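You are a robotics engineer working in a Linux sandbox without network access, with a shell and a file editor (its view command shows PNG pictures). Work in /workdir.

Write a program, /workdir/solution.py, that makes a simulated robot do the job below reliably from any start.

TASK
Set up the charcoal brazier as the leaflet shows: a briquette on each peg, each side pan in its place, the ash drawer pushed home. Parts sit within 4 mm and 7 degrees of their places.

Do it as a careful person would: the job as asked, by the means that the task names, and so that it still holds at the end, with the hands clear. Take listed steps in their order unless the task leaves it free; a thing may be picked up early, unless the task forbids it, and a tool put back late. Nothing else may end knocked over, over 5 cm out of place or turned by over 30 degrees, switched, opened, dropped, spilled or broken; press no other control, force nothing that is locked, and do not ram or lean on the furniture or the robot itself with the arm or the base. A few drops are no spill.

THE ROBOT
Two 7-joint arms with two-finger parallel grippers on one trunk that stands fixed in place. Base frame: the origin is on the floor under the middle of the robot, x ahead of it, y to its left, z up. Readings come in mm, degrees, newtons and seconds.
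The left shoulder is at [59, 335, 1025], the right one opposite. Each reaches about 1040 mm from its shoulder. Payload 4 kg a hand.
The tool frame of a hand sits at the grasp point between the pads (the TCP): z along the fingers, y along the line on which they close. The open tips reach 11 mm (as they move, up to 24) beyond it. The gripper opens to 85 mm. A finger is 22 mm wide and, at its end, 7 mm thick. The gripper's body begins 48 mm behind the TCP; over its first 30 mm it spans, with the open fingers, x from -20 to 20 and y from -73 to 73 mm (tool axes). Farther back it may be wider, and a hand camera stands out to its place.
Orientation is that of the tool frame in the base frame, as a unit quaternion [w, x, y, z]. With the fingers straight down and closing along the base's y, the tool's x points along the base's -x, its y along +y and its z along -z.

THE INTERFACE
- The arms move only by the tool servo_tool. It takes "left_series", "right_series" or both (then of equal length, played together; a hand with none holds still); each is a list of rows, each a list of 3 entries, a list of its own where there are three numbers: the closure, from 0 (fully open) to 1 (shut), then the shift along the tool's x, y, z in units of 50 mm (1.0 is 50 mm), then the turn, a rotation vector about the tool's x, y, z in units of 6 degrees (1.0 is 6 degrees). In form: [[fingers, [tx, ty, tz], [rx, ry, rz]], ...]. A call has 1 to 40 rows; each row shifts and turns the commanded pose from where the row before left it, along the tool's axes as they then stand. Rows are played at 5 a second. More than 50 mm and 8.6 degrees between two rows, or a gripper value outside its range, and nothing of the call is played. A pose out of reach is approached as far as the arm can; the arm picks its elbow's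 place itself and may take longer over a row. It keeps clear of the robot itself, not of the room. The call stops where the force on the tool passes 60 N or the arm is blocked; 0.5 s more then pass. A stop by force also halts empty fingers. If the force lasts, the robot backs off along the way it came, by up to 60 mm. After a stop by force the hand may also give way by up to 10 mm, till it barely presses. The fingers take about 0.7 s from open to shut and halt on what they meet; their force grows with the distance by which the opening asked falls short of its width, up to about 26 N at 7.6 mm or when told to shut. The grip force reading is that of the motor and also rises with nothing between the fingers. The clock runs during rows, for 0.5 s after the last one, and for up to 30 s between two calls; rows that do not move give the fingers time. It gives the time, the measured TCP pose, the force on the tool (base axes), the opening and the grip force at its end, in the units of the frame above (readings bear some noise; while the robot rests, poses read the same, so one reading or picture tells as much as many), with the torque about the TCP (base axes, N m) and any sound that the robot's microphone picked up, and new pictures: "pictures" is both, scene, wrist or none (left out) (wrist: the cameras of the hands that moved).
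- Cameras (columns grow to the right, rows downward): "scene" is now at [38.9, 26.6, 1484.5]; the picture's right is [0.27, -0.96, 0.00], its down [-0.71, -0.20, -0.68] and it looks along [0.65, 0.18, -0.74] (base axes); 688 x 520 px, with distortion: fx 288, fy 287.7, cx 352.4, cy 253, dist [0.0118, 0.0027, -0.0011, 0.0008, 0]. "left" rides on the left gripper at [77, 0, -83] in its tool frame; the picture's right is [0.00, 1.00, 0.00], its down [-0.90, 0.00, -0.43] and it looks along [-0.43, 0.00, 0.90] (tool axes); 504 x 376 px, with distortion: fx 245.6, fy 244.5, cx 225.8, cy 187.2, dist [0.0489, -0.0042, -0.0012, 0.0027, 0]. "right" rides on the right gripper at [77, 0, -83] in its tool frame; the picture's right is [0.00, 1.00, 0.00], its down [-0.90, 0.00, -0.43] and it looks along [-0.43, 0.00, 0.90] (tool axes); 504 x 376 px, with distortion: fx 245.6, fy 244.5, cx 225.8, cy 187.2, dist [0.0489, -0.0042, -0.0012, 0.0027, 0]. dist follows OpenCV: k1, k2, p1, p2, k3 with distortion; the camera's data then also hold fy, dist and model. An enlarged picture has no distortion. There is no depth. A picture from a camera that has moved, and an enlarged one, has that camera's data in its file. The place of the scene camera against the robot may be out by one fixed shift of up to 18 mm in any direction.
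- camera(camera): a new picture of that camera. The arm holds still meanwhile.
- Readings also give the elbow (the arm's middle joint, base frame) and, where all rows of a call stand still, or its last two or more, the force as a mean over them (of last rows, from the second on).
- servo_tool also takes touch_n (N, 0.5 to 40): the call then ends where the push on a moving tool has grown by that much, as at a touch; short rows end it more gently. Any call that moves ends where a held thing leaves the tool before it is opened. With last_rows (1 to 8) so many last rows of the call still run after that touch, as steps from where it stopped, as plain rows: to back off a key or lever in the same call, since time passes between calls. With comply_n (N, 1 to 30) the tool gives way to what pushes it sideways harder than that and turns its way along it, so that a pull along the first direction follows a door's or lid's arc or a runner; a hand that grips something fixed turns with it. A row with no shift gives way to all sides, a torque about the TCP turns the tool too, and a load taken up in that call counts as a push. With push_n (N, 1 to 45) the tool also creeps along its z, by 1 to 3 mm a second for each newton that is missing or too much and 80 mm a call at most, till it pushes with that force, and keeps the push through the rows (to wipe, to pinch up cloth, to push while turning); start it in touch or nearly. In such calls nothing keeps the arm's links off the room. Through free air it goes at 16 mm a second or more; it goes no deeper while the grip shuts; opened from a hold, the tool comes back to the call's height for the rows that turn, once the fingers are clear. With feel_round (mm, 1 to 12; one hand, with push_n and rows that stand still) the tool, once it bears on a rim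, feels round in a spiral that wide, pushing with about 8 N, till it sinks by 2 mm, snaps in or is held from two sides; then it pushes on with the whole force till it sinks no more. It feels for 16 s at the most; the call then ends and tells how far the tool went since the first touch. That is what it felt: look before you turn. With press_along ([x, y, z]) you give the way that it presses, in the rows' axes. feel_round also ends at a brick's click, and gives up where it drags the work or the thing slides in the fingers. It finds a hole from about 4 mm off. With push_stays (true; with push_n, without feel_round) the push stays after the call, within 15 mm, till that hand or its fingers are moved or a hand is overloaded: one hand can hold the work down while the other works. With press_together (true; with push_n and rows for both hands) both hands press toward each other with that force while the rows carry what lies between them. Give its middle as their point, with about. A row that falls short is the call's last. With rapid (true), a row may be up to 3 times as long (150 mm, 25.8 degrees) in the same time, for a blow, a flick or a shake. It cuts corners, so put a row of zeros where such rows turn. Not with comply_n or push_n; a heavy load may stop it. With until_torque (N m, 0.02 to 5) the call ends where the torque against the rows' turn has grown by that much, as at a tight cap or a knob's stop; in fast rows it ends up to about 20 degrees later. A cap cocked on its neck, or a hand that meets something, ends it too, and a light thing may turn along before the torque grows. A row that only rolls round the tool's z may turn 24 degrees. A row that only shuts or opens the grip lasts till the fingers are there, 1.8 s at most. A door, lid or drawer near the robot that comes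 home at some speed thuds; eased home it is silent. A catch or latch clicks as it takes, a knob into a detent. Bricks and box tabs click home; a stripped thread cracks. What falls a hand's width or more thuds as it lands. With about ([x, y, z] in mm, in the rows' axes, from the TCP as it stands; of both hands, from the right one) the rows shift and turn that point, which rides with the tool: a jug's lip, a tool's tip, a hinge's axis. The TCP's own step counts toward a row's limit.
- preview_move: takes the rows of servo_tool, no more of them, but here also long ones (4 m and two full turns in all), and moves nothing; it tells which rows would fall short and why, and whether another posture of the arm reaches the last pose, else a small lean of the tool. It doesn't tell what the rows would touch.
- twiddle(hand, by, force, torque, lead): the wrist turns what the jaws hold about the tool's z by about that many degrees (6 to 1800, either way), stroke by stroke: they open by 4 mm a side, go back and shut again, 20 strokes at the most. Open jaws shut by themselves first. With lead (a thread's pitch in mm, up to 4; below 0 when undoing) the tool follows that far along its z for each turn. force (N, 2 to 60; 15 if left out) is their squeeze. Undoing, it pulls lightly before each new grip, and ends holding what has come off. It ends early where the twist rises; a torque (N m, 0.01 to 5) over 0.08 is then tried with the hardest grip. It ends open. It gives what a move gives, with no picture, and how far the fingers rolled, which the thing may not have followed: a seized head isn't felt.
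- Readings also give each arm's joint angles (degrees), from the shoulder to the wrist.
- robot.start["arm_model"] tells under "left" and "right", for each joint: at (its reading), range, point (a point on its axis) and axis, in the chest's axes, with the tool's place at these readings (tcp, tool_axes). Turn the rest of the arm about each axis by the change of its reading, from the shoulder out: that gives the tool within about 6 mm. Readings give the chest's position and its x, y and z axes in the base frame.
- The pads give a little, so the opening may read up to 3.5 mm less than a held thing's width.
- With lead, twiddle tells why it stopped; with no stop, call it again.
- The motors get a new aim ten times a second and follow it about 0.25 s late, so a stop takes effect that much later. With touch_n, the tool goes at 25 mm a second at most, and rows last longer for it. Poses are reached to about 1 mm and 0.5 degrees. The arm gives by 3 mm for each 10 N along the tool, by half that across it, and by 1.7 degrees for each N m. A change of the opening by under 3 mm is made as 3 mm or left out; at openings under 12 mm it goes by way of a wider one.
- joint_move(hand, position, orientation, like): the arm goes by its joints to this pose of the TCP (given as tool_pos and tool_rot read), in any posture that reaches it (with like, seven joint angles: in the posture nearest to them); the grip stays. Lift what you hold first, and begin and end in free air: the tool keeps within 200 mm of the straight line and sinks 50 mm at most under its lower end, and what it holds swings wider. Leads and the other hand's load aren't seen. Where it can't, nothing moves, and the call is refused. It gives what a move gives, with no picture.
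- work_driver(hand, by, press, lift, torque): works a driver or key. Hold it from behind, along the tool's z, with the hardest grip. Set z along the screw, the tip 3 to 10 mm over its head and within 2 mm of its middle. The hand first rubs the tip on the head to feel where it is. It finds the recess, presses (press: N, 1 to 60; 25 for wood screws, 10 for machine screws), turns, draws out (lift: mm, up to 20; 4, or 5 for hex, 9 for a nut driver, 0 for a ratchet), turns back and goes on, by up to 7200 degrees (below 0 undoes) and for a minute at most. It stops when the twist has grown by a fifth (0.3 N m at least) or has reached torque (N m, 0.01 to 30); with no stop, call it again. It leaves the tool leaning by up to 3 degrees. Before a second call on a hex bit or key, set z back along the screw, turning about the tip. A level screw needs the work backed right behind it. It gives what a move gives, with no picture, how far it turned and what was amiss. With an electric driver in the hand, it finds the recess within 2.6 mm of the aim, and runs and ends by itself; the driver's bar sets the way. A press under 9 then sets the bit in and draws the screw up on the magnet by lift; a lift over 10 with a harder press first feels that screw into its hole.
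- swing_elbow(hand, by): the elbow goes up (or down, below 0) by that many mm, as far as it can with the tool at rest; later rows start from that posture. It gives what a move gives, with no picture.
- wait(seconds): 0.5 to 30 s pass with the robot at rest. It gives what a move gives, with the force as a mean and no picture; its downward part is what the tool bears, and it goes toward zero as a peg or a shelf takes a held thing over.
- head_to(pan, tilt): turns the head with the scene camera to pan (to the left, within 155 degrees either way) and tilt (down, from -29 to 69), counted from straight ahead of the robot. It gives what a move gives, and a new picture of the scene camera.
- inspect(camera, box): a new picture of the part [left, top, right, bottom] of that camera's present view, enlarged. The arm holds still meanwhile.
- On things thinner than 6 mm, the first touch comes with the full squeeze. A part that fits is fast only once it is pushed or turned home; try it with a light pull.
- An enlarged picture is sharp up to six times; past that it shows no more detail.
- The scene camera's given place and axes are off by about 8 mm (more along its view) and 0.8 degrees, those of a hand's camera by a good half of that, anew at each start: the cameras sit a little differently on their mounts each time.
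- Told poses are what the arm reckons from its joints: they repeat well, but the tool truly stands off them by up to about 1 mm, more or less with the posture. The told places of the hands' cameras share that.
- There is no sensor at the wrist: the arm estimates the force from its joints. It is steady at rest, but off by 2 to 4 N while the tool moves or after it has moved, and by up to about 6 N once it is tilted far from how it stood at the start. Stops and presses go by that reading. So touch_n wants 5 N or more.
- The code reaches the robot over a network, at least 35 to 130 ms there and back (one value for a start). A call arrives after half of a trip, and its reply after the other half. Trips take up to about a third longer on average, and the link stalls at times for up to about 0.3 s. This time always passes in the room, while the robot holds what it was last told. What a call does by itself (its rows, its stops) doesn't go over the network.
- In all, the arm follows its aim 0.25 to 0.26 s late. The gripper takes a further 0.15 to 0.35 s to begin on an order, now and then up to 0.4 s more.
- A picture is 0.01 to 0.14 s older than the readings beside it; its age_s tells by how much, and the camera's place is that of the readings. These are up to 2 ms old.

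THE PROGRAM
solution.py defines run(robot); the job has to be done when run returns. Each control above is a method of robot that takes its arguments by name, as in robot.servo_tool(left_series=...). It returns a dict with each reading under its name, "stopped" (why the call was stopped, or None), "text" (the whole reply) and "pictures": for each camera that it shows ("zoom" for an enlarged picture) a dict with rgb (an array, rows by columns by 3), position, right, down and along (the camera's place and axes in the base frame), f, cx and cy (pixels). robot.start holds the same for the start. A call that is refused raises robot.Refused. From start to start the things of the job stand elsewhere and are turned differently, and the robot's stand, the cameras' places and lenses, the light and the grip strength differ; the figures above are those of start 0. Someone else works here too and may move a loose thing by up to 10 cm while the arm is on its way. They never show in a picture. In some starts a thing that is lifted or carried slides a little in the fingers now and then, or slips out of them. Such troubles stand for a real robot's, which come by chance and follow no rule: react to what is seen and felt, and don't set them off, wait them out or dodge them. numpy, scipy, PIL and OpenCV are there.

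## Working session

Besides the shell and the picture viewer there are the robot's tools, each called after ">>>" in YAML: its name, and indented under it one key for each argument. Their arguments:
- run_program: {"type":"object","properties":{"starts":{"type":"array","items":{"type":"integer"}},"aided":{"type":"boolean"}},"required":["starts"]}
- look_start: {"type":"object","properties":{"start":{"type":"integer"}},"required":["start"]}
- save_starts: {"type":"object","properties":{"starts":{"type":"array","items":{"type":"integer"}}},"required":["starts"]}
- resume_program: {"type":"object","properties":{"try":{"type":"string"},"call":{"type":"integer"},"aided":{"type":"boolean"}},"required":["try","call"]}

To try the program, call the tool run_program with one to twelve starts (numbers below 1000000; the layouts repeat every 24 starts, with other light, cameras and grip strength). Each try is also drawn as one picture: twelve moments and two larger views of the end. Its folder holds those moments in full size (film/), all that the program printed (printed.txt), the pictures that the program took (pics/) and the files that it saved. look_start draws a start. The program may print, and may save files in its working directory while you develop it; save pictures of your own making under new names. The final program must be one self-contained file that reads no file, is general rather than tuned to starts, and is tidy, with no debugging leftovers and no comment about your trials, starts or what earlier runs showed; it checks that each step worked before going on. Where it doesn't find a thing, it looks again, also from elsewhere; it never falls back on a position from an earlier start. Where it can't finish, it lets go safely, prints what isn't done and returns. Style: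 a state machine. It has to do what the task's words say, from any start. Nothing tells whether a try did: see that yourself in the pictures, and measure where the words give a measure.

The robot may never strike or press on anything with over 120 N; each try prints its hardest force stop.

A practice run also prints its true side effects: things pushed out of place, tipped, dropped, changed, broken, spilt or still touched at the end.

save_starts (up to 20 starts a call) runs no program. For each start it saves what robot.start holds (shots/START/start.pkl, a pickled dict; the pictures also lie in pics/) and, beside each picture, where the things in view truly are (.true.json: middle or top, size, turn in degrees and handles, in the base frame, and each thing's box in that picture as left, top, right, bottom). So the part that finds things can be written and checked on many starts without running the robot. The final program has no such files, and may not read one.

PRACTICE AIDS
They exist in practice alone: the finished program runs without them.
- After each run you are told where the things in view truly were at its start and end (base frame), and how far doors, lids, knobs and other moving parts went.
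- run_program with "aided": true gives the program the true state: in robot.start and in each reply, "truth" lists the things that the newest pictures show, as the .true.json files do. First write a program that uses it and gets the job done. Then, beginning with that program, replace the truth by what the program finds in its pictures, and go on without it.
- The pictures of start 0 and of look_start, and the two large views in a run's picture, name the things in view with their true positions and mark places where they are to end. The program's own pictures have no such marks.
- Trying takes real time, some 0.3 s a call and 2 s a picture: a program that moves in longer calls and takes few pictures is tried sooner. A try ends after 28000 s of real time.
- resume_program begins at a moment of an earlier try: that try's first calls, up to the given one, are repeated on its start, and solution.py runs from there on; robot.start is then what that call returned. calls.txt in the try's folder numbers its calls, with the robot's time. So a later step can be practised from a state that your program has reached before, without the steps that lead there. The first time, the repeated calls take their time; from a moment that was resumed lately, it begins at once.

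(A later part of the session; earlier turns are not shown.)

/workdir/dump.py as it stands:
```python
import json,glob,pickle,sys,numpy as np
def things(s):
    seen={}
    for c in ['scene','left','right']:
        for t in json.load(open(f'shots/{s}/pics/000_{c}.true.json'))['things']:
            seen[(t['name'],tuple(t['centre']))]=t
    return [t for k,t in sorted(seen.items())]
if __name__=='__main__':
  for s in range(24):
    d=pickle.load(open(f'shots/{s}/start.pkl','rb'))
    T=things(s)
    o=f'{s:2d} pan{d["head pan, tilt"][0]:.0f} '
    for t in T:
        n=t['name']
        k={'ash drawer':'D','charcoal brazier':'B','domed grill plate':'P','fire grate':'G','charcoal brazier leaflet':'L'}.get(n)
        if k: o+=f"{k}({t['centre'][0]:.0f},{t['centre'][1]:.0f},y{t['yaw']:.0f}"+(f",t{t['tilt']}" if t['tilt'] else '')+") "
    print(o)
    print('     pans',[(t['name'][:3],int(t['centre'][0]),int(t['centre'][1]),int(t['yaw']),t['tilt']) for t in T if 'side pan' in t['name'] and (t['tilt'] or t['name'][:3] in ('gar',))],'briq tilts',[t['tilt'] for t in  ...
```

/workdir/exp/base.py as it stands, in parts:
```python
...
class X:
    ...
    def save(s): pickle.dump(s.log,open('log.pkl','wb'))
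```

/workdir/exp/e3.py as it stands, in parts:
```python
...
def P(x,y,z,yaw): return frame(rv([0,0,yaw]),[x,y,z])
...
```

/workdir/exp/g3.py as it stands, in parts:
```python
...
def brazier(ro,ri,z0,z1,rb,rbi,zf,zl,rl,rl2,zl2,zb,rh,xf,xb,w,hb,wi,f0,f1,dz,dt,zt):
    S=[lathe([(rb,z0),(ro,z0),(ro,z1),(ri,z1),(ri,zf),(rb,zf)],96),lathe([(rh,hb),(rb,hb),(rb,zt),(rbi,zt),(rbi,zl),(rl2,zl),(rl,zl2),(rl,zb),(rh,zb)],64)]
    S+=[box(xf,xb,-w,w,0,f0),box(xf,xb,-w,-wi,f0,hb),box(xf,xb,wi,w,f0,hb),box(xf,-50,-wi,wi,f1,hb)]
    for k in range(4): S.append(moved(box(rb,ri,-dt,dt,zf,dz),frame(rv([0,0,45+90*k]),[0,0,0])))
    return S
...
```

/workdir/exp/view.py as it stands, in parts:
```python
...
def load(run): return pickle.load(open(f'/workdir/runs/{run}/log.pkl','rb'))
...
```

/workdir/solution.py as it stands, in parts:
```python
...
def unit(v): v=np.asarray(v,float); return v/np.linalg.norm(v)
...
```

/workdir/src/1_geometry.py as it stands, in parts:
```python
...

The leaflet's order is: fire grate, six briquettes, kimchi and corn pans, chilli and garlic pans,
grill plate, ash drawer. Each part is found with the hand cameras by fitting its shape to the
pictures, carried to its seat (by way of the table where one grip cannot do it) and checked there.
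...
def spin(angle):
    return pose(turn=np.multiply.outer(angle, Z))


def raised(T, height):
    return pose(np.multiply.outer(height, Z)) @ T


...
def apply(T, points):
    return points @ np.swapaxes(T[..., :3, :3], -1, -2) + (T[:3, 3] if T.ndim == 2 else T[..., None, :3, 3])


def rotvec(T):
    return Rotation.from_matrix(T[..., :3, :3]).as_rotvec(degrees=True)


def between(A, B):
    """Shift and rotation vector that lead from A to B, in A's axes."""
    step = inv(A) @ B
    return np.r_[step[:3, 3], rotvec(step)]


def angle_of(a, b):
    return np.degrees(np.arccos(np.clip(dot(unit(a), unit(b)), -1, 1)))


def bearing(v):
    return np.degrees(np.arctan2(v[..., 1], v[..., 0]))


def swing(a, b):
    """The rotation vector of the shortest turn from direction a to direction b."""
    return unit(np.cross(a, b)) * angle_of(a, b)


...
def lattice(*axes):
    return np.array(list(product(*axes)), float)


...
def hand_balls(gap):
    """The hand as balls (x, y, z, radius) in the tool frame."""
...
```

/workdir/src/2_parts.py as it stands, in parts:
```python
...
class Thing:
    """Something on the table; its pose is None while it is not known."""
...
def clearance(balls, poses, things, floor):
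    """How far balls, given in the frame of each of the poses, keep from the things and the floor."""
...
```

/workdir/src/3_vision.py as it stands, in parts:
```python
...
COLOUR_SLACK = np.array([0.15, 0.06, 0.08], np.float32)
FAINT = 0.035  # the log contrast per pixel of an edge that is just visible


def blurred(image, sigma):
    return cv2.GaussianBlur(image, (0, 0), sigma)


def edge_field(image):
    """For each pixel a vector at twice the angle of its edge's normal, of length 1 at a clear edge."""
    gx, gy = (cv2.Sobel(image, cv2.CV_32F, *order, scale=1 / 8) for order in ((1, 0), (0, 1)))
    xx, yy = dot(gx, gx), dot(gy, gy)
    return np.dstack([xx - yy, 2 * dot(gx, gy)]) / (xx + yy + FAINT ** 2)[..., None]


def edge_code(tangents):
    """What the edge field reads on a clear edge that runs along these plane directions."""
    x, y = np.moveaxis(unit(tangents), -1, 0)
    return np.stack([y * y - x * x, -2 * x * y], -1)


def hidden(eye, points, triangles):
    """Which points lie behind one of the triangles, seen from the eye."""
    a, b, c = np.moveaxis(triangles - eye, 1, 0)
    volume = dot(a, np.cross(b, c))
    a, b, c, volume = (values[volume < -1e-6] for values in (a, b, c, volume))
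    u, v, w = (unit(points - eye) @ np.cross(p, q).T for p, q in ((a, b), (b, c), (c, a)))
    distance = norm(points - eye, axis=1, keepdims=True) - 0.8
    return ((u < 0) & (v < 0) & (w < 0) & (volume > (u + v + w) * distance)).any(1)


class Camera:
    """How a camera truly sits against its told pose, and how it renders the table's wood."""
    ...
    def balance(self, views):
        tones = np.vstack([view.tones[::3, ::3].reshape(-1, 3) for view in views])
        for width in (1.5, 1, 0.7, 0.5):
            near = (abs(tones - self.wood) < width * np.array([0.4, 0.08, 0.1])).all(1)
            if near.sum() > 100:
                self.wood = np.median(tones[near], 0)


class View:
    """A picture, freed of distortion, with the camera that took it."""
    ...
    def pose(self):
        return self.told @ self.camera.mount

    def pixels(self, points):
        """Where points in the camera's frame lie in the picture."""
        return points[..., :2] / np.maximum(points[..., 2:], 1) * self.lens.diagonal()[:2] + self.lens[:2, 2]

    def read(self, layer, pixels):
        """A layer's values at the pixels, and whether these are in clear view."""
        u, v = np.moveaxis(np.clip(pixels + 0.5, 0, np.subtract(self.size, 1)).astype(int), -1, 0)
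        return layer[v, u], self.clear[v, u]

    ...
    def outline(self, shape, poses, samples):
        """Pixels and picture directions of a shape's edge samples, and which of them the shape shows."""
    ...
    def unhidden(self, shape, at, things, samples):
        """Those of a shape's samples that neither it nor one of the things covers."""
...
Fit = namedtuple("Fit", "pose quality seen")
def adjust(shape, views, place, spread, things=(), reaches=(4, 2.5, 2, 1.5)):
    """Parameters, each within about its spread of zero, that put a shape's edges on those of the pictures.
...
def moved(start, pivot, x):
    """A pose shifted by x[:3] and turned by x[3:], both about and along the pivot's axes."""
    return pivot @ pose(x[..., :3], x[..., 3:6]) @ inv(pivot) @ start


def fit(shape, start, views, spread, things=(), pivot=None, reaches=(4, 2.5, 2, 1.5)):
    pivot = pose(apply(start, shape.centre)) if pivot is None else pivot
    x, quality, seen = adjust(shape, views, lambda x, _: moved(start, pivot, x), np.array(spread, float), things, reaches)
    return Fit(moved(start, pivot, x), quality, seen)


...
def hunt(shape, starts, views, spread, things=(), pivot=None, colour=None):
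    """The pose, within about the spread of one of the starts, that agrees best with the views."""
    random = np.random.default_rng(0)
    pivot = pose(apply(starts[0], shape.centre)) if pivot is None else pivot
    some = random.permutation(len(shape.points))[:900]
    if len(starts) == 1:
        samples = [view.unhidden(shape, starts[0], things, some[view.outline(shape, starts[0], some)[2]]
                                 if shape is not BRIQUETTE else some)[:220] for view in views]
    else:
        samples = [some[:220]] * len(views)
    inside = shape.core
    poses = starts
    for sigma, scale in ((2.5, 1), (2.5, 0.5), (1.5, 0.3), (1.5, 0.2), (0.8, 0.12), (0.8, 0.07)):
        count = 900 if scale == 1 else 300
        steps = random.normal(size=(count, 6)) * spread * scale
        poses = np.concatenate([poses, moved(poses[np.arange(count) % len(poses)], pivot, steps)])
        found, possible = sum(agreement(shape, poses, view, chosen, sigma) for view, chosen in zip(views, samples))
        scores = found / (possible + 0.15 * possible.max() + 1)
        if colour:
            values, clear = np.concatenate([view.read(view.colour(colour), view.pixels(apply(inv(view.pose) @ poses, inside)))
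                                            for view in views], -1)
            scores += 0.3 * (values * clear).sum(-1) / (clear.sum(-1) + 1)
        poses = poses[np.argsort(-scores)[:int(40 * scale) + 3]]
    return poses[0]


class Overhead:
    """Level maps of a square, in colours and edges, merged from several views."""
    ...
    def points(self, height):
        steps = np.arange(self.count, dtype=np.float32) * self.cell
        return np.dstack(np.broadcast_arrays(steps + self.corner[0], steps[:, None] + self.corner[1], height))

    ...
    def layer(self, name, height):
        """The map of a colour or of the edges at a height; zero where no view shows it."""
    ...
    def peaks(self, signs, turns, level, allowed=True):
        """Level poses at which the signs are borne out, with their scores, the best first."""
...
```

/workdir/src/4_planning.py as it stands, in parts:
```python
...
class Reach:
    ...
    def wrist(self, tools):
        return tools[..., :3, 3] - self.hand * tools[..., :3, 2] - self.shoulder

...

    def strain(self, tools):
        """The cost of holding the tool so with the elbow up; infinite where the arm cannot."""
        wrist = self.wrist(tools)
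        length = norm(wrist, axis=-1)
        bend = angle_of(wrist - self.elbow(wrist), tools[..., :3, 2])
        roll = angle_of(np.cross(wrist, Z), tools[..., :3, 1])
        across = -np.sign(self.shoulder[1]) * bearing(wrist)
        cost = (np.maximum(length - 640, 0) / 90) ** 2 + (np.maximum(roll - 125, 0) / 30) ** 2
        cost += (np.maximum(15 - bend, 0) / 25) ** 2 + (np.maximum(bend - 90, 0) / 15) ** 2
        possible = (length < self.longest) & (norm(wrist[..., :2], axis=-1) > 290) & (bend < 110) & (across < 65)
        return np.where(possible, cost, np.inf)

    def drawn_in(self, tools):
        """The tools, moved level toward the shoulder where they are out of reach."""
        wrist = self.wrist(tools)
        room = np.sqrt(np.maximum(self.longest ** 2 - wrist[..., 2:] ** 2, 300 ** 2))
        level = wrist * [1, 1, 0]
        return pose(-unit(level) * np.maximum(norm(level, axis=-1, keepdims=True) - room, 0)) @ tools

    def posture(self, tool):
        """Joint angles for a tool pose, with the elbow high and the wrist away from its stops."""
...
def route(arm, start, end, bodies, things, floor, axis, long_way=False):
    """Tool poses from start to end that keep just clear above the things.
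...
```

```bash
cd /workdir && python3 - <<'E'
s=open('src/3_vision.py').read()
s=s.replace('''FAINT = 0.035  # the log contrast per pixel of an edge that is just visible
''','''FAINT = 0.035  # the log contrast per pixel of an edge that is just visible

# Seen from above, a shape has its colour at the core points, not at those around, and edges at its rim's height.
Look = namedtuple("Look", "core around rim")
LOOKS = {
    BRAZIER: Look(np.vstack([arc(r, 106, count=24) for r in (95, 120)]),
                  np.vstack([arc(r, 106, count=24) for r in (70, 150)]), 106),
    GRATE: Look(np.vstack([arc(r, 8, count=r // 3) for r in (15, 35, 52)]), arc(72, 8, count=24), 8),
    PLATE: Look(np.vstack([arc(r, 10, count=r // 3) for r in (25, 50, 72)]), arc(95, 10, count=24), 10),
    BRIQUETTE: Look(np.vstack([arc(r, 20, count=r) for r in (4, 11)]), arc(30, 20, count=18), 36),
    PAN: Look(apply(PAN_CENTRE, np.vstack([arc(r, 34, -39, 39, 14) for r in (93, 105, 117)])),
              apply(PAN_CENTRE, np.vstack([arc(r, 34, -50, 50, 14) for r in (75, 135)]
                                          + [arc(r, 34, -50, 50, 2) for r in (90, 100, 110, 120)])), 34),
    DRAWER: Look(lattice(range(-50, 100, 20), (-30, 0, 30), [28]), lattice((-110, 125), (-30, 30), [28]), 28),
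    LEAFLET: Look(lattice((15, 60), range(-190, 191, 38), [0]), lattice((-15, -50), range(-190, 191, 38), [0]), 0),
}


def signs_of(shape, colour):
    """What to look for in overhead maps: (layer, weight, points[, edge directions])."""
    core, around, height = LOOKS[shape]
    rim = shape.sharp & (abs(shape.points[:, 2] - height) < 2.5) & (abs(shape.tangents[:, 2]) < 0.1)
    share = {DRAWER: 0.25, BRIQUETTE: 1, LEAFLET: 1}.get(shape, 0.7)
    signs = [(colour, share, core), (colour, -share * (0 if shape is DRAWER else 0.8), around)]
    if shape is LEAFLET:
        signs = [(name, weight / 2, points) for name, weight, points in signs]
        signs += [(colour, 0.5, lattice((45, 65), range(-190, 191, 38), [150]))]
    return signs + [("edges", 1.5 * (1 - share), shape.points[rim], shape.tangents[rim])] * (share < 1)
''')
s=s.replace("    inside = shape.core\n","    inside = LOOKS[shape].core\n")
open('src/3_vision.py','w').write(s)
E
cat > dev.py <<'E'
"""offline helpers: from dev import *"""
import sys,time,pickle,glob,json,os
for _f in sorted(glob.glob('/workdir/src/*.py')): exec(compile(open(_f).read(),_f,'exec'))
from PIL import Image,ImageDraw
np.set_printoptions(suppress=True,precision=2,linewidth=200)
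cv2.setNumThreads(1)
def toolof(r,h):
    T=pose(r[h+'_tool_pos']); T[:3,:3]=Rotation.from_quat(np.roll(r[h+'_tool_rot'],-1)).as_matrix(); return T
def draw(v,items,z=2,gamma=.6,things=(),crop=None):
    rgb=np.clip(np.exp(v.image)-10,0,255); rgb=(255*(rgb/255.)**gamma); rgb[...,2]+=40*(1-v.clear)
    im=cv2.resize(np.clip(rgb,0,255).astype('uint8'),None,fx=z,fy=z,interpolation=cv2.INTER_CUBIC)
    for it in items:
        S,T=it[:2]; col=it[2] if len(it)>2 else (0,255,255)
        px,_,sh=v.outline(S,T,slice(None)); k=np.flatnonzero(sh&(v.read(v.clear,px)[1]>0)); k=v.unhidden(S,T,things,k)
        for u in (px[k]+.5)*z-.5: cv2.circle(im,(int(round(u[0]*8)),int(round(u[1]*8))),6,col,-1,cv2.LINE_AA,3)
    if crop is not None:
        c=(v.pixels(apply(inv(v.pose),crop[0]))*z).astype(int); h=crop[1]*z
        im=cv2.getRectSubPix(im,(2*h,2*h),(float(c[0]),float(c[1])))
    return im
def sheet(ims,name='/workdir/m.png',cols=3,labels=None,scale=1.0):
    ims=[Image.fromarray(np.asarray(i)) for i in ims]
    if scale!=1: ims=[i.resize((int(i.width*scale),int(i.height*scale)),Image.LANCZOS) for i in ims]
    w=max(i.width for i in ims);h=max(i.height for i in ims)
    o=Image.new('RGB',(w*cols,h*((len(ims)+cols-1)//cols)))
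    for k,i in enumerate(ims):
        if labels is not None: ImageDraw.Draw(i).text((3,3),str(labels[k]),fill=(255,255,0))
        o.paste(i,(w*(k%cols),h*(k//cols)))
    o.save(name)
E
cat > t_loc.py <<'E'
from dev import *
from dump import things
for s in range(24):
    t0=time.time(); d=pickle.load(open(f'shots/{s}/start.pkl','rb'))
    V=[View(d['pictures'][c],Camera(c),*(() if c=='scene' else (toolof(d,c),85))) for c in('scene','left','right')]
    for v in V: v.camera.balance([v])
    B=[t for t in things(s) if t['name']=='charcoal brazier'][0]
    out=[]
    for vs in (V,V[:1]):
        O=Overhead(vs,(500,0),800,5); P=O.peaks(signs_of(BRAZIER,'rust'),[0],740)
        out.append(f"{(P[0][1][:2,3]-B['centre'][:2]).round()} {P[0][0]:.2f} {P[1][0] if len(P)>1 else 0:.2f}")
    print(s,out,[v.camera.wood for v in V],round(time.time()-t0,1))
E
python3 t_loc.py
```

```text
0 ['[-7. -2.] 0.82 0.28', '[ -7. -12.] 0.62 0.29'] [array([4.74, 0.45, 0.68], dtype=float32), array([4.46, 0.45, 0.69], dtype=float32), array([4.89, 0.43, 0.66], dtype=float32)] 0.4
1 ['[ 6. -2.] 0.99 0.24', '[-4. 18.] 0.58 0.20'] [array([4.74, 0.46, 0.67], dtype=float32), array([4.46, 0.48, 0.66], dtype=float32), array([4.86, 0.41, 0.65], dtype=float32)] 0.2
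2 ['[-2. -2.] 0.96 0.24', '[23. 13.] 0.88 0.24'] [array([4.66, 0.42, 0.64], dtype=float32), array([4.55, 0.49, 0.64], dtype=float32), array([4.78, 0.42, 0.63], dtype=float32)] 0.3
3 ['[-5. -3.] 0.89 0.24', '[20.  7.] 0.76 0.28'] [array([4.59, 0.48, 0.66], dtype=float32), array([4.72, 0.47, 0.63], dtype=float32), array([4.68, 0.45, 0.62], dtype=float32)] 0.3
4 ['[-6. -2.] 0.92 0.21', '[-16.  -7.] 0.80 0.24'] [array([4.79, 0.45, 0.68], dtype=float32), array([4.68, 0.44, 0.66], dtype=float32), array([4.46, 0.48, 0.71], dtype=float32)] 0.2
5 ['[ 28. -14.] 0.64 0.49', '[ 28. -14.] 0.87 0.18'] [array([4.7 , 0.45, 0.63], dtype=float32), array([4.73, 0.4 , 0.6 ], dtype=float32), array([4.48, 0.48, 0.63], dtype=float32)] 0.3
6 ['[-3.  0.] 0.89 0.19', '[-13.   0.] 0.63 0.19'] [array([4.76, 0.47, 0.66], dtype=float32), array([4.53, 0.49, 0.65], dtype=float32), array([4.68, 0.46, 0.66], dtype=float32)] 0.2
7 ['[-2. -1.] 0.84 0.19', '[ 8. -6.] 0.88 0.21'] [array([4.57, 0.48, 0.65], dtype=float32), array([4.73, 0.48, 0.64], dtype=float32), array([4.48, 0.48, 0.65], dtype=float32)] 0.2
8 ['[-2.  1.] 0.83 0.20', '[13. -4.] 0.53 0.22'] [array([4.7 , 0.43, 0.62], dtype=float32), array([4.52, 0.42, 0.58], dtype=float32), array([4.67, 0.43, 0.61], dtype=float32)] 0.2
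9 ['[-1. -1.] 0.42 0.23', '[-6. -6.] 0.30 0.22'] [array([4.74, 0.44, 0.65], dtype=float32), array([4.53, 0.5 , 0.66], dtype=float32), array([4.93, 0.41, 0.67], dtype=float32)] 0.2
10 ['[-1.  2.] 0.87 0.16', '[ 4. -8.] 0.85 0.18'] [array([4.59, 0.46, 0.68], dtype=float32), array([4.75, 0.43, 0.67], dtype=float32), array([4.65, 0.44, 0.61], dtype=float32)] 0.3
11 ['[-15. -10.] 0.69 0.23', '[-45.  15.] 0.30 0.25'] [array([4.62, 0.44, 0.62], dtype=float32), array([4.72, 0.48, 0.64], dtype=float32), array([4.78, 0.44, 0.58], dtype=float32)] 0.2
12 ['[ 17. -31.] 0.77 0.21', '[ 17. -31.] 0.79 0.21'] [array([4.63, 0.49, 0.67], dtype=float32), array([4.7 , 0.46, 0.68], dtype=float32), array([4.44, 0.36, 0.57], dtype=float32)] 0.2
13 ['[1. 1.] 0.56 0.24', '[-34.  11.] 0.37 0.24'] [array([4.65, 0.48, 0.69], dtype=float32), array([4.61, 0.42, 0.59], dtype=float32), array([4.91, 0.45, 0.7 ], dtype=float32)] 0.2
14 ['[ 2. -1.] 0.79 0.23', '[-23.  -6.] 0.53 0.23'] [array([4.58, 0.51, 0.72], dtype=float32), array([4.46, 0.44, 0.63], dtype=float32), array([4.86, 0.41, 0.67], dtype=float32)] 0.3
15 ['[-9. -7.] 0.89 0.20', '[-9.  8.] 0.76 0.20'] [array([4.73, 0.48, 0.67], dtype=float32), array([4.44, 0.5 , 0.69], dtype=float32), array([4.69, 0.44, 0.65], dtype=float32)] 0.2
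16 ['[-1. -1.] 0.84 0.23', '[ -1. -16.] 0.86 0.23'] [array([4.85, 0.47, 0.68], dtype=float32), array([4.78, 0.43, 0.7 ], dtype=float32), array([4.56, 0.48, 0.64], dtype=float32)] 0.2
17 ['[ 2. -7.] 0.79 0.18', '[-28.  18.] 0.90 0.21'] [array([4.53, 0.48, 0.67], dtype=float32), array([4.72, 0.46, 0.71], dtype=float32), array([4.41, 0.47, 0.64], dtype=float32)] 0.2
18 ['[-5.  7.] 0.92 0.24', '[-5. 12.] 0.64 0.22'] [array([4.79, 0.43, 0.64], dtype=float32), array([4.51, 0.44, 0.57], dtype=float32), array([4.7 , 0.44, 0.62], dtype=float32)] 0.2
19 ['[2. 5.] 0.81 0.25', '[-13.  -5.] 0.54 0.26'] [array([4.67, 0.44, 0.69], dtype=float32), array([4.41, 0.5 , 0.69], dtype=float32), array([4.89, 0.41, 0.66], dtype=float32)] 0.3
20 ['[-14.  -3.] 0.69 0.22', '[16. -8.] 0.87 0.22'] [array([4.54, 0.49, 0.66], dtype=float32), array([4.66, 0.48, 0.65], dtype=float32), array([4.36, 0.52, 0.67], dtype=float32)] 0.2
21 ['[-10. -10.] 0.66 0.64', '[-25.  20.] 0.91 0.24'] [array([4.61, 0.46, 0.58], dtype=float32), array([4.57, 0.45, 0.6 ], dtype=float32), array([4.53, 0.44, 0.54], dtype=float32)] 0.2
22 ['[2. 5.] 0.65 0.22', '[-8. -5.] 0.41 0.26'] [array([4.85, 0.41, 0.68], dtype=float32), array([4.63, 0.41, 0.63], dtype=float32), array([4.87, 0.42, 0.69], dtype=float32)] 0.2
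23 ['[-7.  0.] 0.91 0.20', '[-22.   0.] 0.77 0.24'] [array([4.69, 0.49, 0.65], dtype=float32), array([4.52, 0.46, 0.65], dtype=float32), array([4.76, 0.47, 0.68], dtype=float32)] 0.2
```

```bash
cd /workdir && df -h . | tail -1; ls runs/007_start11 runs/007_start11/pics | head -30; head -5 runs/007_start11/calls.txt | cut -c1-200; grep -i -m3 -A3 preview runs/00*/printed.txt | cut -c1-600; cat /tmp/plan_a.txt /tmp/plan_b.txt | cut -c1-230
```

```text
/dev/vda        252G  1.6G   80G   2% /
runs/007_start11:
calls.txt
film
film.png
log.pkl
pics
printed.txt
solution.py

runs/007_start11/pics:
000_left.json
000_left.png
000_right.json
000_right.png
000_scene.json
000_scene.png
014_left.json
014_left.png
020_left.json
020_left.png
023_left.json
023_left.png
026_left.json
026_left.png
039_right.json
039_right.png
045_right.json
045_right.png
047_right.json
047_right.png
1 7.1 s joint_move
2 14.6 s joint_move
3 16.5 s servo_tool
4 17.9 s servo_tool
5 19.1 s servo_tool
{'g': 168, 'p': 168, 'q': 228, 'k': 250, 'd': 158} 135
== start 1
   briquet NONE
   drawer l tilt20 w16 at[-84.  -0.  11.] c0.2 | short2
   time 27
== start 2
   briquet NONE
   drawer l tilt40 w6 at[-66.  30.  21.] c6.1 | short105 | push l z[ 0.5  0.7 -0.6] to 0.0
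   time 31
== start 3
   briquet r tilt6 w32 at[ 0.  1. 16.] c4.4 via[540.  13.] | l tilt0 w32 at[-0.  0. 16.] c0.0
   briquet r tilt50 w32 at[ 6.  3. 17.] c7.0 via[540.  38.] | l tilt0 w32 at[ 0. -0. 16.] c0.6
   corn si r tilt10 w42 at[11.  0. 19.] c6.6 via[542. -12.] | l tilt10 w42 at[ 9. 22. 19.] c1.8 | drop11
   garlic  r tilt28 w42 at[  2. -43.  23.] c3.1 | drop11
   drawer l tilt0 w2 at[-30.  41.  10.] c3.4 | short80 | push r z[ 0.5 -0.  -0.9] to 0.0
   time 38
== start 4
   briquet r tilt6 w32 at[ 1.  0. 16.] c4.5 via[556.  57.] | l tilt0 w32 at[ 0. -0. 16.] c0.1
   briquet r tilt30 w32 at[-4.  2. 16.] c5.4 via[506. -18.] | l tilt0 w32 at[-0. -0. 16.] c0.0
   briquet r tilt40 w32 at[ 0.  6. 16.] c6.2 via[556.  57.] | l tilt0 w32 at[ 0. -0. 16.] c0.6
   garlic  r tilt36 w42 at[ 9. 22. 19.] c8.2 via[ 733. -118.] | l tilt20 w42 at[ 2. 43. 19.] c2.7 | drop13
   drawer l tilt20 w16 at[-84.  -0.  11.] c0.6 | short2
   time 40
== start 6
   briquet r tilt6 w32 at[ 1.  0. 16.] c4.5 via[608.  35.] | l tilt6 w32 at[ 1.  0. 16.] c0.2
   briquet r tilt40 w32 at[-0. -6. 16.] c5.2 via[558.  60.] | l tilt6 w32 at[ 1.  0. 16.] c0.1
   briquet r tilt40 w32 at[ 5.  3. 16.] c6.2 via[583.  60.] | l tilt0 w32 at[-0. -0. 16.] c0.7
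   garlic  r tilt36 w42 at[ -5. -56.  23.] c4.1 | drop11
   drawer l tilt20 w16 at[-84.  -0.  11.] c0.8 | short2
   time 33
== start 7
   drawer r tilt0 w16 at[-87.  -0.   9.] c10.3 via[ 755. -143.] | r tilt40 w6 at[-66.  30.  21.] c6.7 | short105 | push r z[ 0.1  0.8 -0.6] to 0.0
   time 26
== start 8
   briquet r tilt6 w32 at[-1. -0. 16.] c4.5 via[542.  39.] | l tilt0 w32 at[ 0. -0. 16.] c0.0
   briquet r tilt40 w32 at[-5.  3. 16.] c5.9 via[492.  14.] | l tilt0 w32 at[ 0. -0. 16.] c0.0
   briquet r tilt40 w32 at[-5.  3. 16.] c6.4 via[492. -11.] | l tilt0 w32 at[ 0. -0. 16.] c0.6
   garlic  r tilt45 w42 at[  2. -43.  23.] c4.8 | drop13
   drawer l tilt20 w16 at[-84.  -0.  11.] c0.2 | short2
   time 32
== start 10
   drawer r tilt40 w2 at[  5. -41.  14.] c12.5 via[754. -96.] | r tilt30 w16 at[-99.   0.  12.] c6.6 | short125 | push l z[ 0.   0.9 -0.5] to 0.0
   time 23
== start 11
   briquet r tilt0 w32 at[ 0. -0. 16.] c5.1 via[605.  10.] | l tilt6 w32 at[ 1.  0. 16.] c0.8
   briquet r tilt12 w32 at[ 2. -1. 16.] c4.6 via[605.  35.] | l tilt6 w32 at[ 1.  0. 16.] c0.2
   chilli  r tilt36 w42 at[ 2. 43. 23.] c3.9 | drop11
   garlic  r tilt28 w42 at[  2. -43.  19.] c9.2 via[682. -90.] | l tilt20 w42 at[-5. 56. 19.] c3.1 | drop13
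   drawer l tilt10 w16 at[-93.   0.  10.] c1.4 | short2
   time 17
== start 12
   drawer r tilt30 w2 at[  6. -41.  13.] c12.1 via[ 746. -168.] | r tilt40 w6 at[-66.  30.  21.] c6.7 | short105 | push r z[ 0.1  0.8 -0.6] to 0.0
   time 14
== start 13
   drawer l tilt10 w16 at[-93.   0.  10.] c1.0 | short2
   time 12
{'g': 168, 'p': 168, 'q': 228, 'k': 250, 'd': 158} 135
== start 14
   briquet NONE
   drawer l tilt20 w16 at[-84.   0.  11.] c0.2 | short2
   time 27
== start 15
   briquet r tilt12 w32 at[ 0.  2. 16.] c4.6 via[619.  17.] | l tilt6 w32 at[ 1.  0. 16.] c0.1
   garlic  r tilt36 w42 at[ -5. -56.  23.] c4.0 | drop11
   drawer l tilt0 w16 at[-87.  -0.   9.] c1.2 | short30 | push l z[ 0.5  0.3 -0.8] to 0.0
   time 22
== start 16
   drawer r tilt20 w2 at[  7. -41.  12.] c11.9 via[ 794. -209.] | r tilt40 w6 at[-66.  30.  21.] c6.7 | short105 | push r z[ 0.1  0.8 -0.6] to 0.0
   time 22
== start 17
   drawer r tilt30 w2 at[  6. -41.  13.] c12.7 via[ 718. -205.] | r tilt30 w16 at[-99.   0.  12.] c6.4 | short125 | push r z[ 0.   0.9 -0.5] to 0.0
   time 26
== start 18
   drawer l tilt20 w16 at[-84.  -0.  11.] c0.2 | short2
   time 22
== start 19
   briquet l tilt50 w37 at[ 4. -0. 17.] c7.6 via[384. 474.] | l tilt0 w32 at[-0. -0. 16.] c0.0
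   briquet l tilt40 w37 at[ 3. -0. 16.] c7.7 via[437. 492.] | l tilt12 w32 at[ 2.  1. 16.] c0.3
   drawer l tilt20 w16 at[-84.   0.  11.] c0.2 | short2
   time 36
== start 20
   drawer r tilt30 w2 at[  6. -41.  13.] c12.0 via[ 782. -171.] | r tilt40 w6 at[-66.  30.  21.] c6.7 | short105 | push r z[ 0.1  0.8 -0.6] to 0.0
   time 23
== start 21
   drawer r tilt20 w2 at[  7. -41.  12.] c12.3 via[ 738. -225.] | r tilt30 w16 at[-99.   0.  12.] c6.4 | short125 | push r z[ 0.   0.9 -0.5] to 0.0
   time 24
== start 22
   briquet l tilt30 w32 at[-4.  2. 16.] c6.6 via[611. 307.] | l tilt0 w32 at[ 0. -0. 16.] c0.6
   drawer l tilt20 w16 at[-84.   0.  11.] c0.5 | short2
   time 24
== start 23
   briquet r tilt6 w32 at[ 0.  1. 16.] c4.6 via[587.  40.] | l tilt6 w32 at[ 1.  0. 16.] c0.2
   briquet r tilt30 w32 at[-0. -4. 16.] c5.8 via[562.  65.] | l tilt0 w32 at[ 0. -0. 16.] c0.7
   garlic  r tilt45 w42 at[ -5. -56.  23.] c4.6 | drop13
   drawer l tilt10 w16 at[-93.   0.  10.] c0.8 | short2
   time 24
```

```bash
cd /workdir && cat >> src/3_vision.py <<'E'


def clearest(views, point, count):
    """The views that show a point from nearest, with nothing of the hand in the way."""
    def merit(view):
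        local = apply(inv(view.pose), point + arc(25, count=6))
        return view.read(view.clear, view.pixels(local))[1].mean() ** 2 * (local[0, 2] > 0) / norm(local[0])
    return [view for view in sorted(views, key=merit, reverse=True)[:count] if merit(view) > 0]


def tilt_of(T):
    return angle_of(T[..., :3, 2], Z)


def levelled(T, about):
    """The pose turned upright about one of its points."""
    return moved(T, pose(apply(T, about)), np.r_[0, 0, 0, swing(T[:3, 2], Z)])


def briquette_stances(centre):
    """Upright and leaning poses of a briquette, and lying ones."""
    turns = spin(np.arange(0, 60, 15))
    leans = pose(turn=np.vstack([np.zeros((4, 3)), arc(14, count=8), arc(27, count=12)]))
    lying = spin(np.arange(0, 180, 10)) @ pose(turn=90 * Y)
    stances = (leans[:, None] @ turns).reshape(-1, 4, 4), np.concatenate([lying, lying @ spin(20), lying @ spin(40)])
    return [pose(centre) @ stance @ pose(-BRIQUETTE.centre) for stance in stances]


def pin_down(thing, guess, views, things, slack=4):
    """The fit of a thing that stands within about `slack` of the guess, level or leaning."""
    shape, centre = thing.shape, apply(guess, thing.shape.centre)
    lean = 1 if shape in (BRAZIER, LEAFLET) else 4
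    spread = np.array([slack, slack, lean, lean, lean, min(slack, 6) * 100 / max(shape.radius, 80)])
    if shape is BRIQUETTE:
        starts = briquette_stances(centre)
    elif shape is BRAZIER:
        starts = guess @ spin(np.arange(0, 360, 90))[:, None]
    else:
        starts = [guess[None]]
    fits = [fit(shape, hunt(shape, start, views, spread, things, colour=thing.colour), views, spread, things)
            for start in starts]
    best = max(fits, key=lambda found: found.quality)
    if lean == 1 or shape.radius * np.radians(tilt_of(best.pose)) < 3:
        return fit(shape, levelled(best.pose, shape.centre), views, (2, 2, lean, 0.01, 0.01, 3), things, reaches=(2, 1.5))
    return best


def calibrate(views, brazier, spread):
    """Find how the views' cameras sit, and return the fit of the brazier that they all show."""
    cameras = list(dict.fromkeys(view.camera for view in views))

    def mounts(x, camera):
        part = x[..., 6 * cameras.index(camera) + 6:]
        return camera.mount @ pose(part[..., :3], part[..., 3:6])

    def place(x, view):
        return view.pose @ inv(view.told @ mounts(x, view.camera)) @ moved(brazier, brazier, x)

    spreads = np.array([10, 10, spread, 0.01, 0.01, 3] + [6, 6, 9, 0.6, 0.6, 0.6] * len(cameras))
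    x, quality, seen = adjust(BRAZIER, views, place, spreads, reaches=(12, 9, 6, 4, 3, 2, 2, 1.5))
    for camera in cameras:
        camera.mount, camera.doubt = mounts(x, camera), 3
    return Fit(moved(brazier, brazier, x), quality, seen)


class Ground:
    """Where the table top is bare wood or bare board, as gathered from all views."""

    HALF, CELL = 800, 5

    def __init__(self, centre):
        self.centre, self.table = centre[:2], centre[2]
        self.votes = 0

    def note(self, views):
        self.grid = Overhead(views, self.centre, self.HALF, self.CELL)
        self.votes += np.dstack([self.grid.layer("wood", self.table), self.grid.layer("board", self.table + BOARD)])

    def top(self):
        """Cells of the table: the hull of the wood that hangs together with that next to the brazier."""
        wood = cv2.morphologyEx((self.votes[..., 0] > 0.6).astype(np.uint8), cv2.MORPH_OPEN, np.ones((3, 3)))
        labels = cv2.connectedComponents(wood | (self.votes[..., 1] > 0.6))[1]
        near = norm(self.grid.points(0)[..., :2] - self.centre, axis=-1) < 220
        wood &= np.isin(labels, labels[near & (wood > 0)])
        top = np.zeros_like(wood)
        return cv2.fillConvexPoly(top, cv2.convexHull(cv2.findNonZero(wood)), 1) if wood.any() else top

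    def at(self, layer, points):
        u, v = np.moveaxis(np.clip((points[..., :2] - self.grid.corner) / self.CELL + 0.5, 0, len(layer) - 1), -1, 0)
        return layer[v.astype(int), u.astype(int)]

    def spots(self, shape, others):
        """Poses in which a shape stands on one level, clear of the others and of the table's edge."""
        inner, spots = cv2.erode(self.top(), np.ones((7, 7))), []
        sole = shape.skin[shape.skin[:, 2] < 15, :3]
        for kind, height in enumerate((self.table, self.table + BOARD)):
            bare = (self.votes[..., kind] > 0.5) & (self.votes[..., kind] > 3 * self.votes[..., 1 - kind])
            bare = cv2.erode(cv2.morphologyEx(bare * inner, cv2.MORPH_CLOSE, np.ones((3, 3))), np.ones((5, 5)))
            places = self.grid.points(height)[::5, ::5][bare[::5, ::5] > 0]
            poses = (pose(places)[:, None] @ spin(np.arange(0, shape.period, 15))).reshape(-1, 4, 4)
            spots.append(poses[self.at(bare, apply(poses, sole)).all(1)])
        spots = np.random.default_rng(0).permutation(np.concatenate(spots))[:2500]
        return spots[clearance(shape.skin, spots, others, -np.inf) > 20] if len(spots) else spots
E
cat > src/5_motion.py <<'E'


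# ----------------------------------------------------------------------------------------- motion

AIM = unit(np.array([-0.24, 0.0, 0.97]))  # a line of sight from the lens that passes clear of the fingers
SIGHTS = np.array([spin(azimuth) @ pose(turn=-zenith * Y) @ spin(roll - azimuth) @ FINGERS_DOWN @ pose(turn=swing(AIM, Z))
                   for zenith in (0, 12, 24, 36, 48, 58) for azimuth in range(0, 360, 30 if zenith else 360)
                   for roll in range(0, 360, 30)])


def rows_along(poses, closure, shift=45, turn=8):
    """Rows for servo_tool that lead straight from each pose to the next."""
    rows = []
    for start, end in zip(poses, poses[1:]):
        step = between(start, end)
        count = int(max(norm(step[:3]) / shift, norm(step[3:]) / turn)) + 1
        for k in range(count):
            move = pose(turn=-step[3:] * k / count)[:3, :3] @ step[:3] / count
            rows.append([closure, (move / 50).tolist(), (step[3:] / count / 6).tolist()])
    return rows


class Arm(Reach):
    """One arm with its gripper and camera, and what it last reported."""

    def __init__(self, robot, side):
        super().__init__(robot.start, side)
        self.robot, self.side, self.camera = robot, side, Camera(side)
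        self.closure = 0.0
        self.note(robot.start)

    def note(self, reply):
        self.tool = pose(reply[f"{self.side}_tool_pos"])
        self.tool[:3, :3] = Rotation.from_quat(np.roll(reply[f"{self.side}_tool_rot"], -1)).as_matrix()
        self.gap = reply[f"{self.side}_finger_gap"]
        self.force = np.array(reply[f"{self.side}_ft_force"])
        self.reply = reply

    def play(self, rows, **options):
        """Play rows; whether they ran to their end."""
        for first in range(0, len(rows), 40):
            self.note(self.robot.servo_tool(**{f"{self.side}_series": rows[first:first + 40]}, **options))
            if self.reply["stopped"]:
                return False
        return True

    def still(self, count):
        return [[self.closure, [0, 0, 0], [0, 0, 0]]] * count

    def follow(self, poses, step=30):
        return self.play(rows_along([self.tool, *poses], self.closure, step) + self.still(1))

    def is_at(self, tool, shift, turn):
        miss = between(self.tool, tool)
        return norm(miss[:3]) < shift and norm(miss[3:]) < turn

    def settle(self, tool):
        """Go straight to a near pose and take out what is left of the miss; whether the tool is there."""
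        for _ in range(3):
            if self.is_at(tool, 0.6, 0.4) or not self.follow([tool], 15):
                break
        return self.is_at(tool, 2, 1.5)

    def feel(self, tool, force):
        """Go slowly to a pose, stopping at a touch; how far short of it the tool ends."""
        self.play(rows_along([self.tool, tool], self.closure, 4), touch_n=force)
        return norm(self.tool[:3, 3] - tool[:3, 3])

    def fingers(self, gap):
        closure = float(np.clip(1 - gap / OPEN, 0, 1))
        if closure != self.closure:
            self.closure = closure
            self.play(self.still(3))

    def can_follow(self, poses):
        some = [self.tool, *poses[:-1][::len(poses) // 30 + 1], poses[-1]]
        rows = rows_along(some, self.closure, np.inf, np.inf)
        try:
            reply = self.robot.preview_move(**{f"{self.side}_series": rows})
        except self.robot.Refused:
            return False
        return not any("fall short" in key for key in reply)

    def repose(self, tool):
        """Go to a pose by the joints, in a posture that leaves room to move on."""
        quaternion = np.roll(Rotation.from_matrix(tool[:3, :3]).as_quat(), 1)
        try:
            self.note(self.robot.joint_move(hand=self.side, position=tool[:3, 3].tolist(),
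                                            orientation=quaternion.tolist(), like=self.posture(tool).tolist()))
        except self.robot.Refused:
            return False
        return not self.reply["stopped"]

    def view(self):
        return View(self.robot.camera(camera=self.side)["pictures"][self.side], self.camera, self.tool, self.gap)

    def parking(self, work):
        """A pose to wait in, high up and to the side of the work."""
        outward = np.sign(self.shoulder[1])
        heading = outward * np.clip(outward * bearing(work - self.shoulder) + 75, 10, 90)
        return pose(self.shoulder) @ spin(heading) @ pose((380, 0, 80)) @ FINGERS_DOWN


def viewpoints(arms, target, distance, earlier, things, floor):
    """Arms and tool poses from which a camera sees the target well and unlike in the earlier poses, best first."""
    distances = np.repeat(distance * np.array([1, 1.25, 1.6, 2.1]), len(SIGHTS))
    tools = np.tile(SIGHTS, (4, 1, 1))
    tools[:, :3, 3] = target - (tools[:, :3, :3] @ (LENS + distances[:, None] * AIM)[..., None])[..., 0]
    sights = tools[:, :3, :3] @ AIM
    base = (angle_of(sights, -Z) / 42) ** 2 + 2.5 * (distances / distance - 1)
    for tool in earlier:
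        base += 2 * np.maximum(1 - angle_of(sights, target - apply(tool, LENS)) / 32, 0)
        base += np.maximum(1 - norm(rotvec(inv(tool) @ tools), axis=1) / 70, 0)
    costs = np.array([base + arm.strain(tools) + norm(rotvec(inv(arm.tool) @ tools), axis=1) / 250
                      + norm(arm.tool[:3, 3] - target) / 1500 for arm in arms])
    costs[:, tools[:, 2, 3] < floor + 30] = np.inf
    which, best = np.unravel_index(np.argsort(costs, axis=None)[:150], costs.shape)
    room = clearance(hand_balls(round(OPEN)), tools[best], things, floor)
    line = np.c_[np.linspace(45, 130, 6)[:, None] * -AIM, np.zeros(6)]
    sight = clearance(line, pose(target - tools[best, :3, 3]) @ tools[best], things, -np.inf)
    costs = np.where(room > 20, costs[which, best] + np.clip(15 - sight, 0, 20) / 7, np.inf)
    return [(arms[which[k]], tools[best[k]]) for k in np.argsort(costs)[:3] if np.isfinite(costs[k])]
E
cat > src/6_job.py <<'E'


# -------------------------------------------------------------------------------------------- job

TABLE_HEIGHT = 740  # the usual height of a dining table, a first guess for the measurement
HEADROOM = 270  # nothing on the table is taller


class Job:
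    def __init__(self, robot):
        self.robot = robot
        self.arms = [Arm(robot, side) for side in ("left", "right")]
        self.scene = Camera("scene")
        self.table, self.ground = TABLE_HEIGHT, None
        self.brazier = Thing("brazier", BRAZIER, colour="rust")
        self.leaflet = Thing("leaflet", LEAFLET, colour="white")
        self.grate = Thing("fire grate", GRATE, GRATE_SEAT, "dark")
        self.briquettes = [Thing(f"briquette {k + 1}", BRIQUETTE, colour="dark") for k in range(6)]
        pans = [Thing(f"{food} pan", PAN, PAN_SEATS[food], colour)
                for food, colour in (("kimchi", "red"), ("corn", "yellow"), ("chilli", "green"), ("garlic", "white"))]
        self.plate = Thing("grill plate", PLATE, PLATE_SEAT, "brass")
        self.drawer = Thing("ash drawer", DRAWER, DRAWER_SEAT, "steel")
        self.parts = [self.grate, *self.briquettes, *pans, self.plate, self.drawer]
        self.surveyed = False

    def run(self):
        state = self.locate
        while state:
            state = state()

    def known(self, but=None):
        return [thing for thing in (self.brazier, self.leaflet, *self.parts) if thing.pose is not None and thing is not but]

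    @property
    def floor(self):
        return self.table + (BOARD if self.surveyed else HEADROOM)

    def travel(self, arm, end, load=None):
        """Bring a tool through free air to a pose, the other arm out of the way; whether it got there."""
        for other in self.arms:
            if other is not arm and other.out:
                self.park(other)
        arm.out = True
        return self.fly(arm, end, load)

    def fly(self, arm, end, load=None):
        bodies, axis, things = hand_balls(round(arm.gap)), Z, self.known(load)
        if load:
            bodies = np.vstack([bodies, np.c_[apply(self.held, load.shape.skin[:, :3]), load.shape.skin[:, 3] + 2]])
            axis = self.held[:3, 2]
        paths = [route(arm, arm.tool, end, bodies, things, self.floor, axis, long_way) for long_way in (False, True)]
        for path in sorted(paths, key=lambda path: arm.roll(np.array(path)).max() // 165):
            if arm.can_follow(path):
                return arm.follow(path) and arm.is_at(end, 6, 3)
        high = [arm.drawn_in(raised(tool, max(self.table + HEADROOM + 60 - tool[2, 3], 0))) for tool in (arm.tool, end)]
        return (arm.follow([high[0]]) and arm.repose(high[1])
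                and arm.follow(route(arm, arm.tool, end, bodies, things, self.floor, axis)) and arm.is_at(end, 6, 3))

    def park(self, arm):
        arm.out = False
        self.fly(arm, arm.parking(self.brazier.centre if self.brazier.pose is not None else 700 * X))

    def look(self, target, distance, count, arms=None, but=None):
        """Pictures of a point from so many different sides."""
        views, tools = [], []
        for _ in range(count):
            for arm, tool in viewpoints(arms or self.arms, target, distance, tools, self.known(but), self.floor):
                if self.travel(arm, tool):
                    views.append(arm.view())
                    tools.append(tool)
                    arms = [arm]
                    break
        if self.ground and views:
            self.ground.note(views)
        return views

    def locate(self):
        pictures = self.robot.start["pictures"]
        views = [View(pictures["scene"], self.scene)]
        views += [View(pictures[arm.side], arm.camera, arm.tool, arm.gap) for arm in self.arms]
        for view in views:
            view.camera.balance([view])
        peaks = Overhead(views, (400, 0), 900, 5).peaks(signs_of(BRAZIER, "rust"), [0], self.table)
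        self.brazier.pose = peaks[0][1]
        return self.calibrate

    def calibrate(self):
        for arm in self.arms:
            arm.out = True
        views = []
        for arm in sorted(self.arms, key=lambda arm: norm(self.brazier.centre - arm.shoulder)):
            views += self.look(apply(self.brazier.pose, 90 * Z), 290, 4, [arm], self.brazier)
            arm.camera.balance(views[-4:])
        return self.survey

    def survey(self):
        frame = pose(self.brazier.pose[:3, 3]) @ spin(bearing(self.brazier.centre))
        for side in (-1, 1):
            for depth, out in ((-170, 270), (-170, 460), (50, 460), (50, 270)):
                self.look(apply(frame, np.array([depth, side * out, 20])), 370, 1)


def run(robot):
    Job(robot).run()
E
python3 - <<'E'
s=open('/workdir/src/4_planning.py').read()
s=s.replace('''        roll = angle_of(np.cross(wrist, Z), tools[..., :3, 1])
''','')
s=s.replace("(np.maximum(roll - 125, 0) / 30) ** 2","(np.maximum(self.roll(tools) - 125, 0) / 30) ** 2")
s=s.replace('''    def strain(self, tools):''','''    def roll(self, tools):
        """How far the hand is rolled from having its camera on the far side."""
        return angle_of(np.cross(self.wrist(tools), Z), tools[..., :3, 1])

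    def strain(self, tools):''')
open('/workdir/src/4_planning.py','w').write(s)
E
cat > src_dev.py <<'E'


# ---- development wrapper
import pickle as _pickle, time as _time, traceback as _tb
np.set_printoptions(suppress=True, precision=2, linewidth=200)


class _Proxy:
    def __init__(self, robot):
        self._robot, self.Refused, self.start, self.log = robot, robot.Refused, robot.start, []
        self._keep('start', {}, robot.start)

    def _keep(self, name, kw, r):
        if isinstance(r, dict):
            r = dict(r)
            if r.get('pictures'):
                r['pictures'] = {c: dict(p, rgb=cv2.imencode('.png', p['rgb'])[1]) for c, p in r['pictures'].items()}
        self.log.append((name, kw, r))

    def __getattr__(self, name):
        def call(**kw):
            try:
                r = getattr(self._robot, name)(**kw)
            except self.Refused as e:
                self.log.append((name, kw, str(e)))
                print(f'[{len(self.log) - 1}] REFUSED', name, str(e)[:150])
                raise
            self._keep(name, kw, r)
            if name == 'joint_move' or (r.get('stopped') and 'touch_n' not in kw):
                print(f'[{len(self.log) - 1}]', name, r.get('stopped'))
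            return r
        return call


def run(robot):
    proxy = _Proxy(robot)
    job = Job(proxy)
    try:
        DEV_RUN(job, proxy)
    except Exception:
        print(_tb.format_exc()[-1500:])
    finally:
        _pickle.dump(proxy.log, open('log.pkl', 'wb'))


def DEV_RUN(job, proxy):
    job.run()
    print('calls', len(proxy.log), 'cpu', round(_time.process_time()))
E
cat > build.py <<'E'
import sys,glob
s=''.join(open(f).read() for f in sorted(glob.glob('/workdir/src/*.py')))
if 'final' not in sys.argv: s+=open('/workdir/src_dev.py').read()
for f in sys.argv[1:]:
    if f.endswith('.py'): s+='\n\n'+open(f).read()
compile(s,'solution.py','exec'); open('/workdir/solution.py','w').write(s); print(len(s.splitlines()),'lines')
E
python3 build.py
```

```text
1290 lines
```

>>> run_program:
  starts: [0,5]
  aided: true

```text
start 0: the program ran to its end; ended at 106 s after 56 calls; force stops 0; side effects: none; picture: runs/008_start0/film.png
truly, at the start (base frame, mm): charcoal brazier middle [737.0, 207.0, 794.0], turned -90.0 degrees; ash drawer middle [607.0, 598.0, 765.0], turned -98.0 degrees; fire grate middle [717.0, 464.0, 770.0], turned -98.0 degrees; charcoal briquette middle [540.0, -194.0, 766.0], turned 82.0 degrees; charcoal briquette middle [645.0, -285.0, 756.0], turned -102.0 degrees; charcoal briquette middle [617.0, -188.0, 766.0], turned -69.0 degrees; charcoal briquette middle [563.0, -249.0, 766.0], turned 90.0 degrees; charcoal briquette middle [753.0, -251.0, 766.0], turned -33.0 degrees; charcoal briquette middle [884.0, -230.0, 762.0], turned 2.0 degrees; corn side pan middle [730.0, -52.0, 766.0], turned -89.0 degrees; kimchi side pan middle [574.0, -54.0, 766.0], turned -89.0 degrees; garlic side pan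 middle [879.0, -89.0, 765.0], turned -168.0 degrees; chilli side pan middle [652.0, -53.0, 766.0], turned -89.0 degrees; domed grill plate middle [807.0, 599.0, 772.0], turned -98.0 degrees
truly, at the end (base frame, mm): charcoal brazier middle [737.0, 207.0, 794.0], turned -90.0 degrees; ash drawer middle [607.0, 598.0, 765.0], turned -98.0 degrees; fire grate middle [717.0, 464.0, 770.0], turned -98.0 degrees; charcoal briquette middle [540.0, -194.0, 766.0], turned 82.0 degrees; charcoal briquette middle [645.0, -285.0, 756.0], turned -102.0 degrees; charcoal briquette middle [617.0, -188.0, 766.0], turned -69.0 degrees; charcoal briquette middle [563.0, -249.0, 766.0], turned 90.0 degrees; charcoal briquette middle [753.0, -251.0, 766.0], turned -33.0 degrees; charcoal briquette middle [884.0, -230.0, 762.0], turned 2.0 degrees; corn side pan middle [730.0, -52.0, 766.0], turned -89.0 degrees; kimchi side pan middle [574.0, -54.0, 766.0], turned -89.0 degrees; garlic side pan middle [879.0, -89.0, 765.0], turned -168.0 degrees; chilli side pan middle [652.0, -53.0, 766.0], turned -89.0 degrees; domed grill plate middle [807.0, 599.0, 772.0], turned -98.0 degrees; grate board middle [716.0, 548.0, 744.0], turned -98.0 degrees
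calls 57 cpu 2

start 5: the program ran to its end; ended at 126 s after 61 calls; force stops 0; side effects: none; picture: runs/008_start5/film.png
truly, at the start (base frame, mm): charcoal brazier middle [667.0, -371.0, 794.0], turned -133.0 degrees; ash drawer middle [940.0, -9.0, 765.0], turned 45.0 degrees; fire grate middle [823.0, -203.0, 770.0], turned -118.0 degrees; charcoal briquette middle [275.0, -503.0, 766.0], turned 13.0 degrees; charcoal briquette middle [267.0, -615.0, 764.0], turned -43.0 degrees; charcoal briquette middle [353.0, -589.0, 766.0], turned -112.0 degrees; charcoal briquette middle [313.0, -665.0, 763.0], turned 63.0 degrees; charcoal briquette middle [448.0, -747.0, 766.0], turned -43.0 degrees; charcoal briquette middle [546.0, -806.0, 758.0], turned -47.0 degrees; corn side pan middle [487.0, -537.0, 766.0], turned -134.0 degrees; kimchi side pan middle [375.0, -429.0, 766.0], turned -134.0 degrees; garlic side pan middle [590.0, -643.0, 764.0], turned -139.0 degrees; chilli side pan middle [431.0, -483.0, 766.0], turned -134.0 degrees; domed grill plate middle [1047.0, -154.0, 772.0], turned -133.0 degrees; pan board middle [426.0, -554.0, 744.0], turned -134.0 degrees
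truly, at the end (base frame, mm): charcoal brazier middle [667.0, -371.0, 794.0], turned -133.0 degrees; ash drawer middle [940.0, -9.0, 765.0], turned 45.0 degrees; fire grate middle [823.0, -203.0, 770.0], turned -118.0 degrees; charcoal briquette middle [275.0, -503.0, 766.0], turned 13.0 degrees; charcoal briquette middle [267.0, -615.0, 764.0], turned -43.0 degrees; charcoal briquette middle [353.0, -589.0, 766.0], turned -112.0 degrees; charcoal briquette middle [313.0, -665.0, 763.0], turned 63.0 degrees; charcoal briquette middle [448.0, -747.0, 766.0], turned -43.0 degrees; charcoal briquette middle [546.0, -806.0, 758.0], turned -47.0 degrees; corn side pan middle [487.0, -537.0, 766.0], turned -134.0 degrees; kimchi side pan middle [375.0, -429.0, 766.0], turned -134.0 degrees; garlic side pan middle [590.0, -643.0, 764.0], turned -139.0 degrees; chilli side pan middle [431.0, -483.0, 766.0], turned -134.0 degrees; domed grill plate middle [1047.0, -154.0, 772.0], turned -133.0 degrees; grate board middle [889.0, -163.0, 744.0], turned -133.0 degrees
calls 62 cpu 2
```

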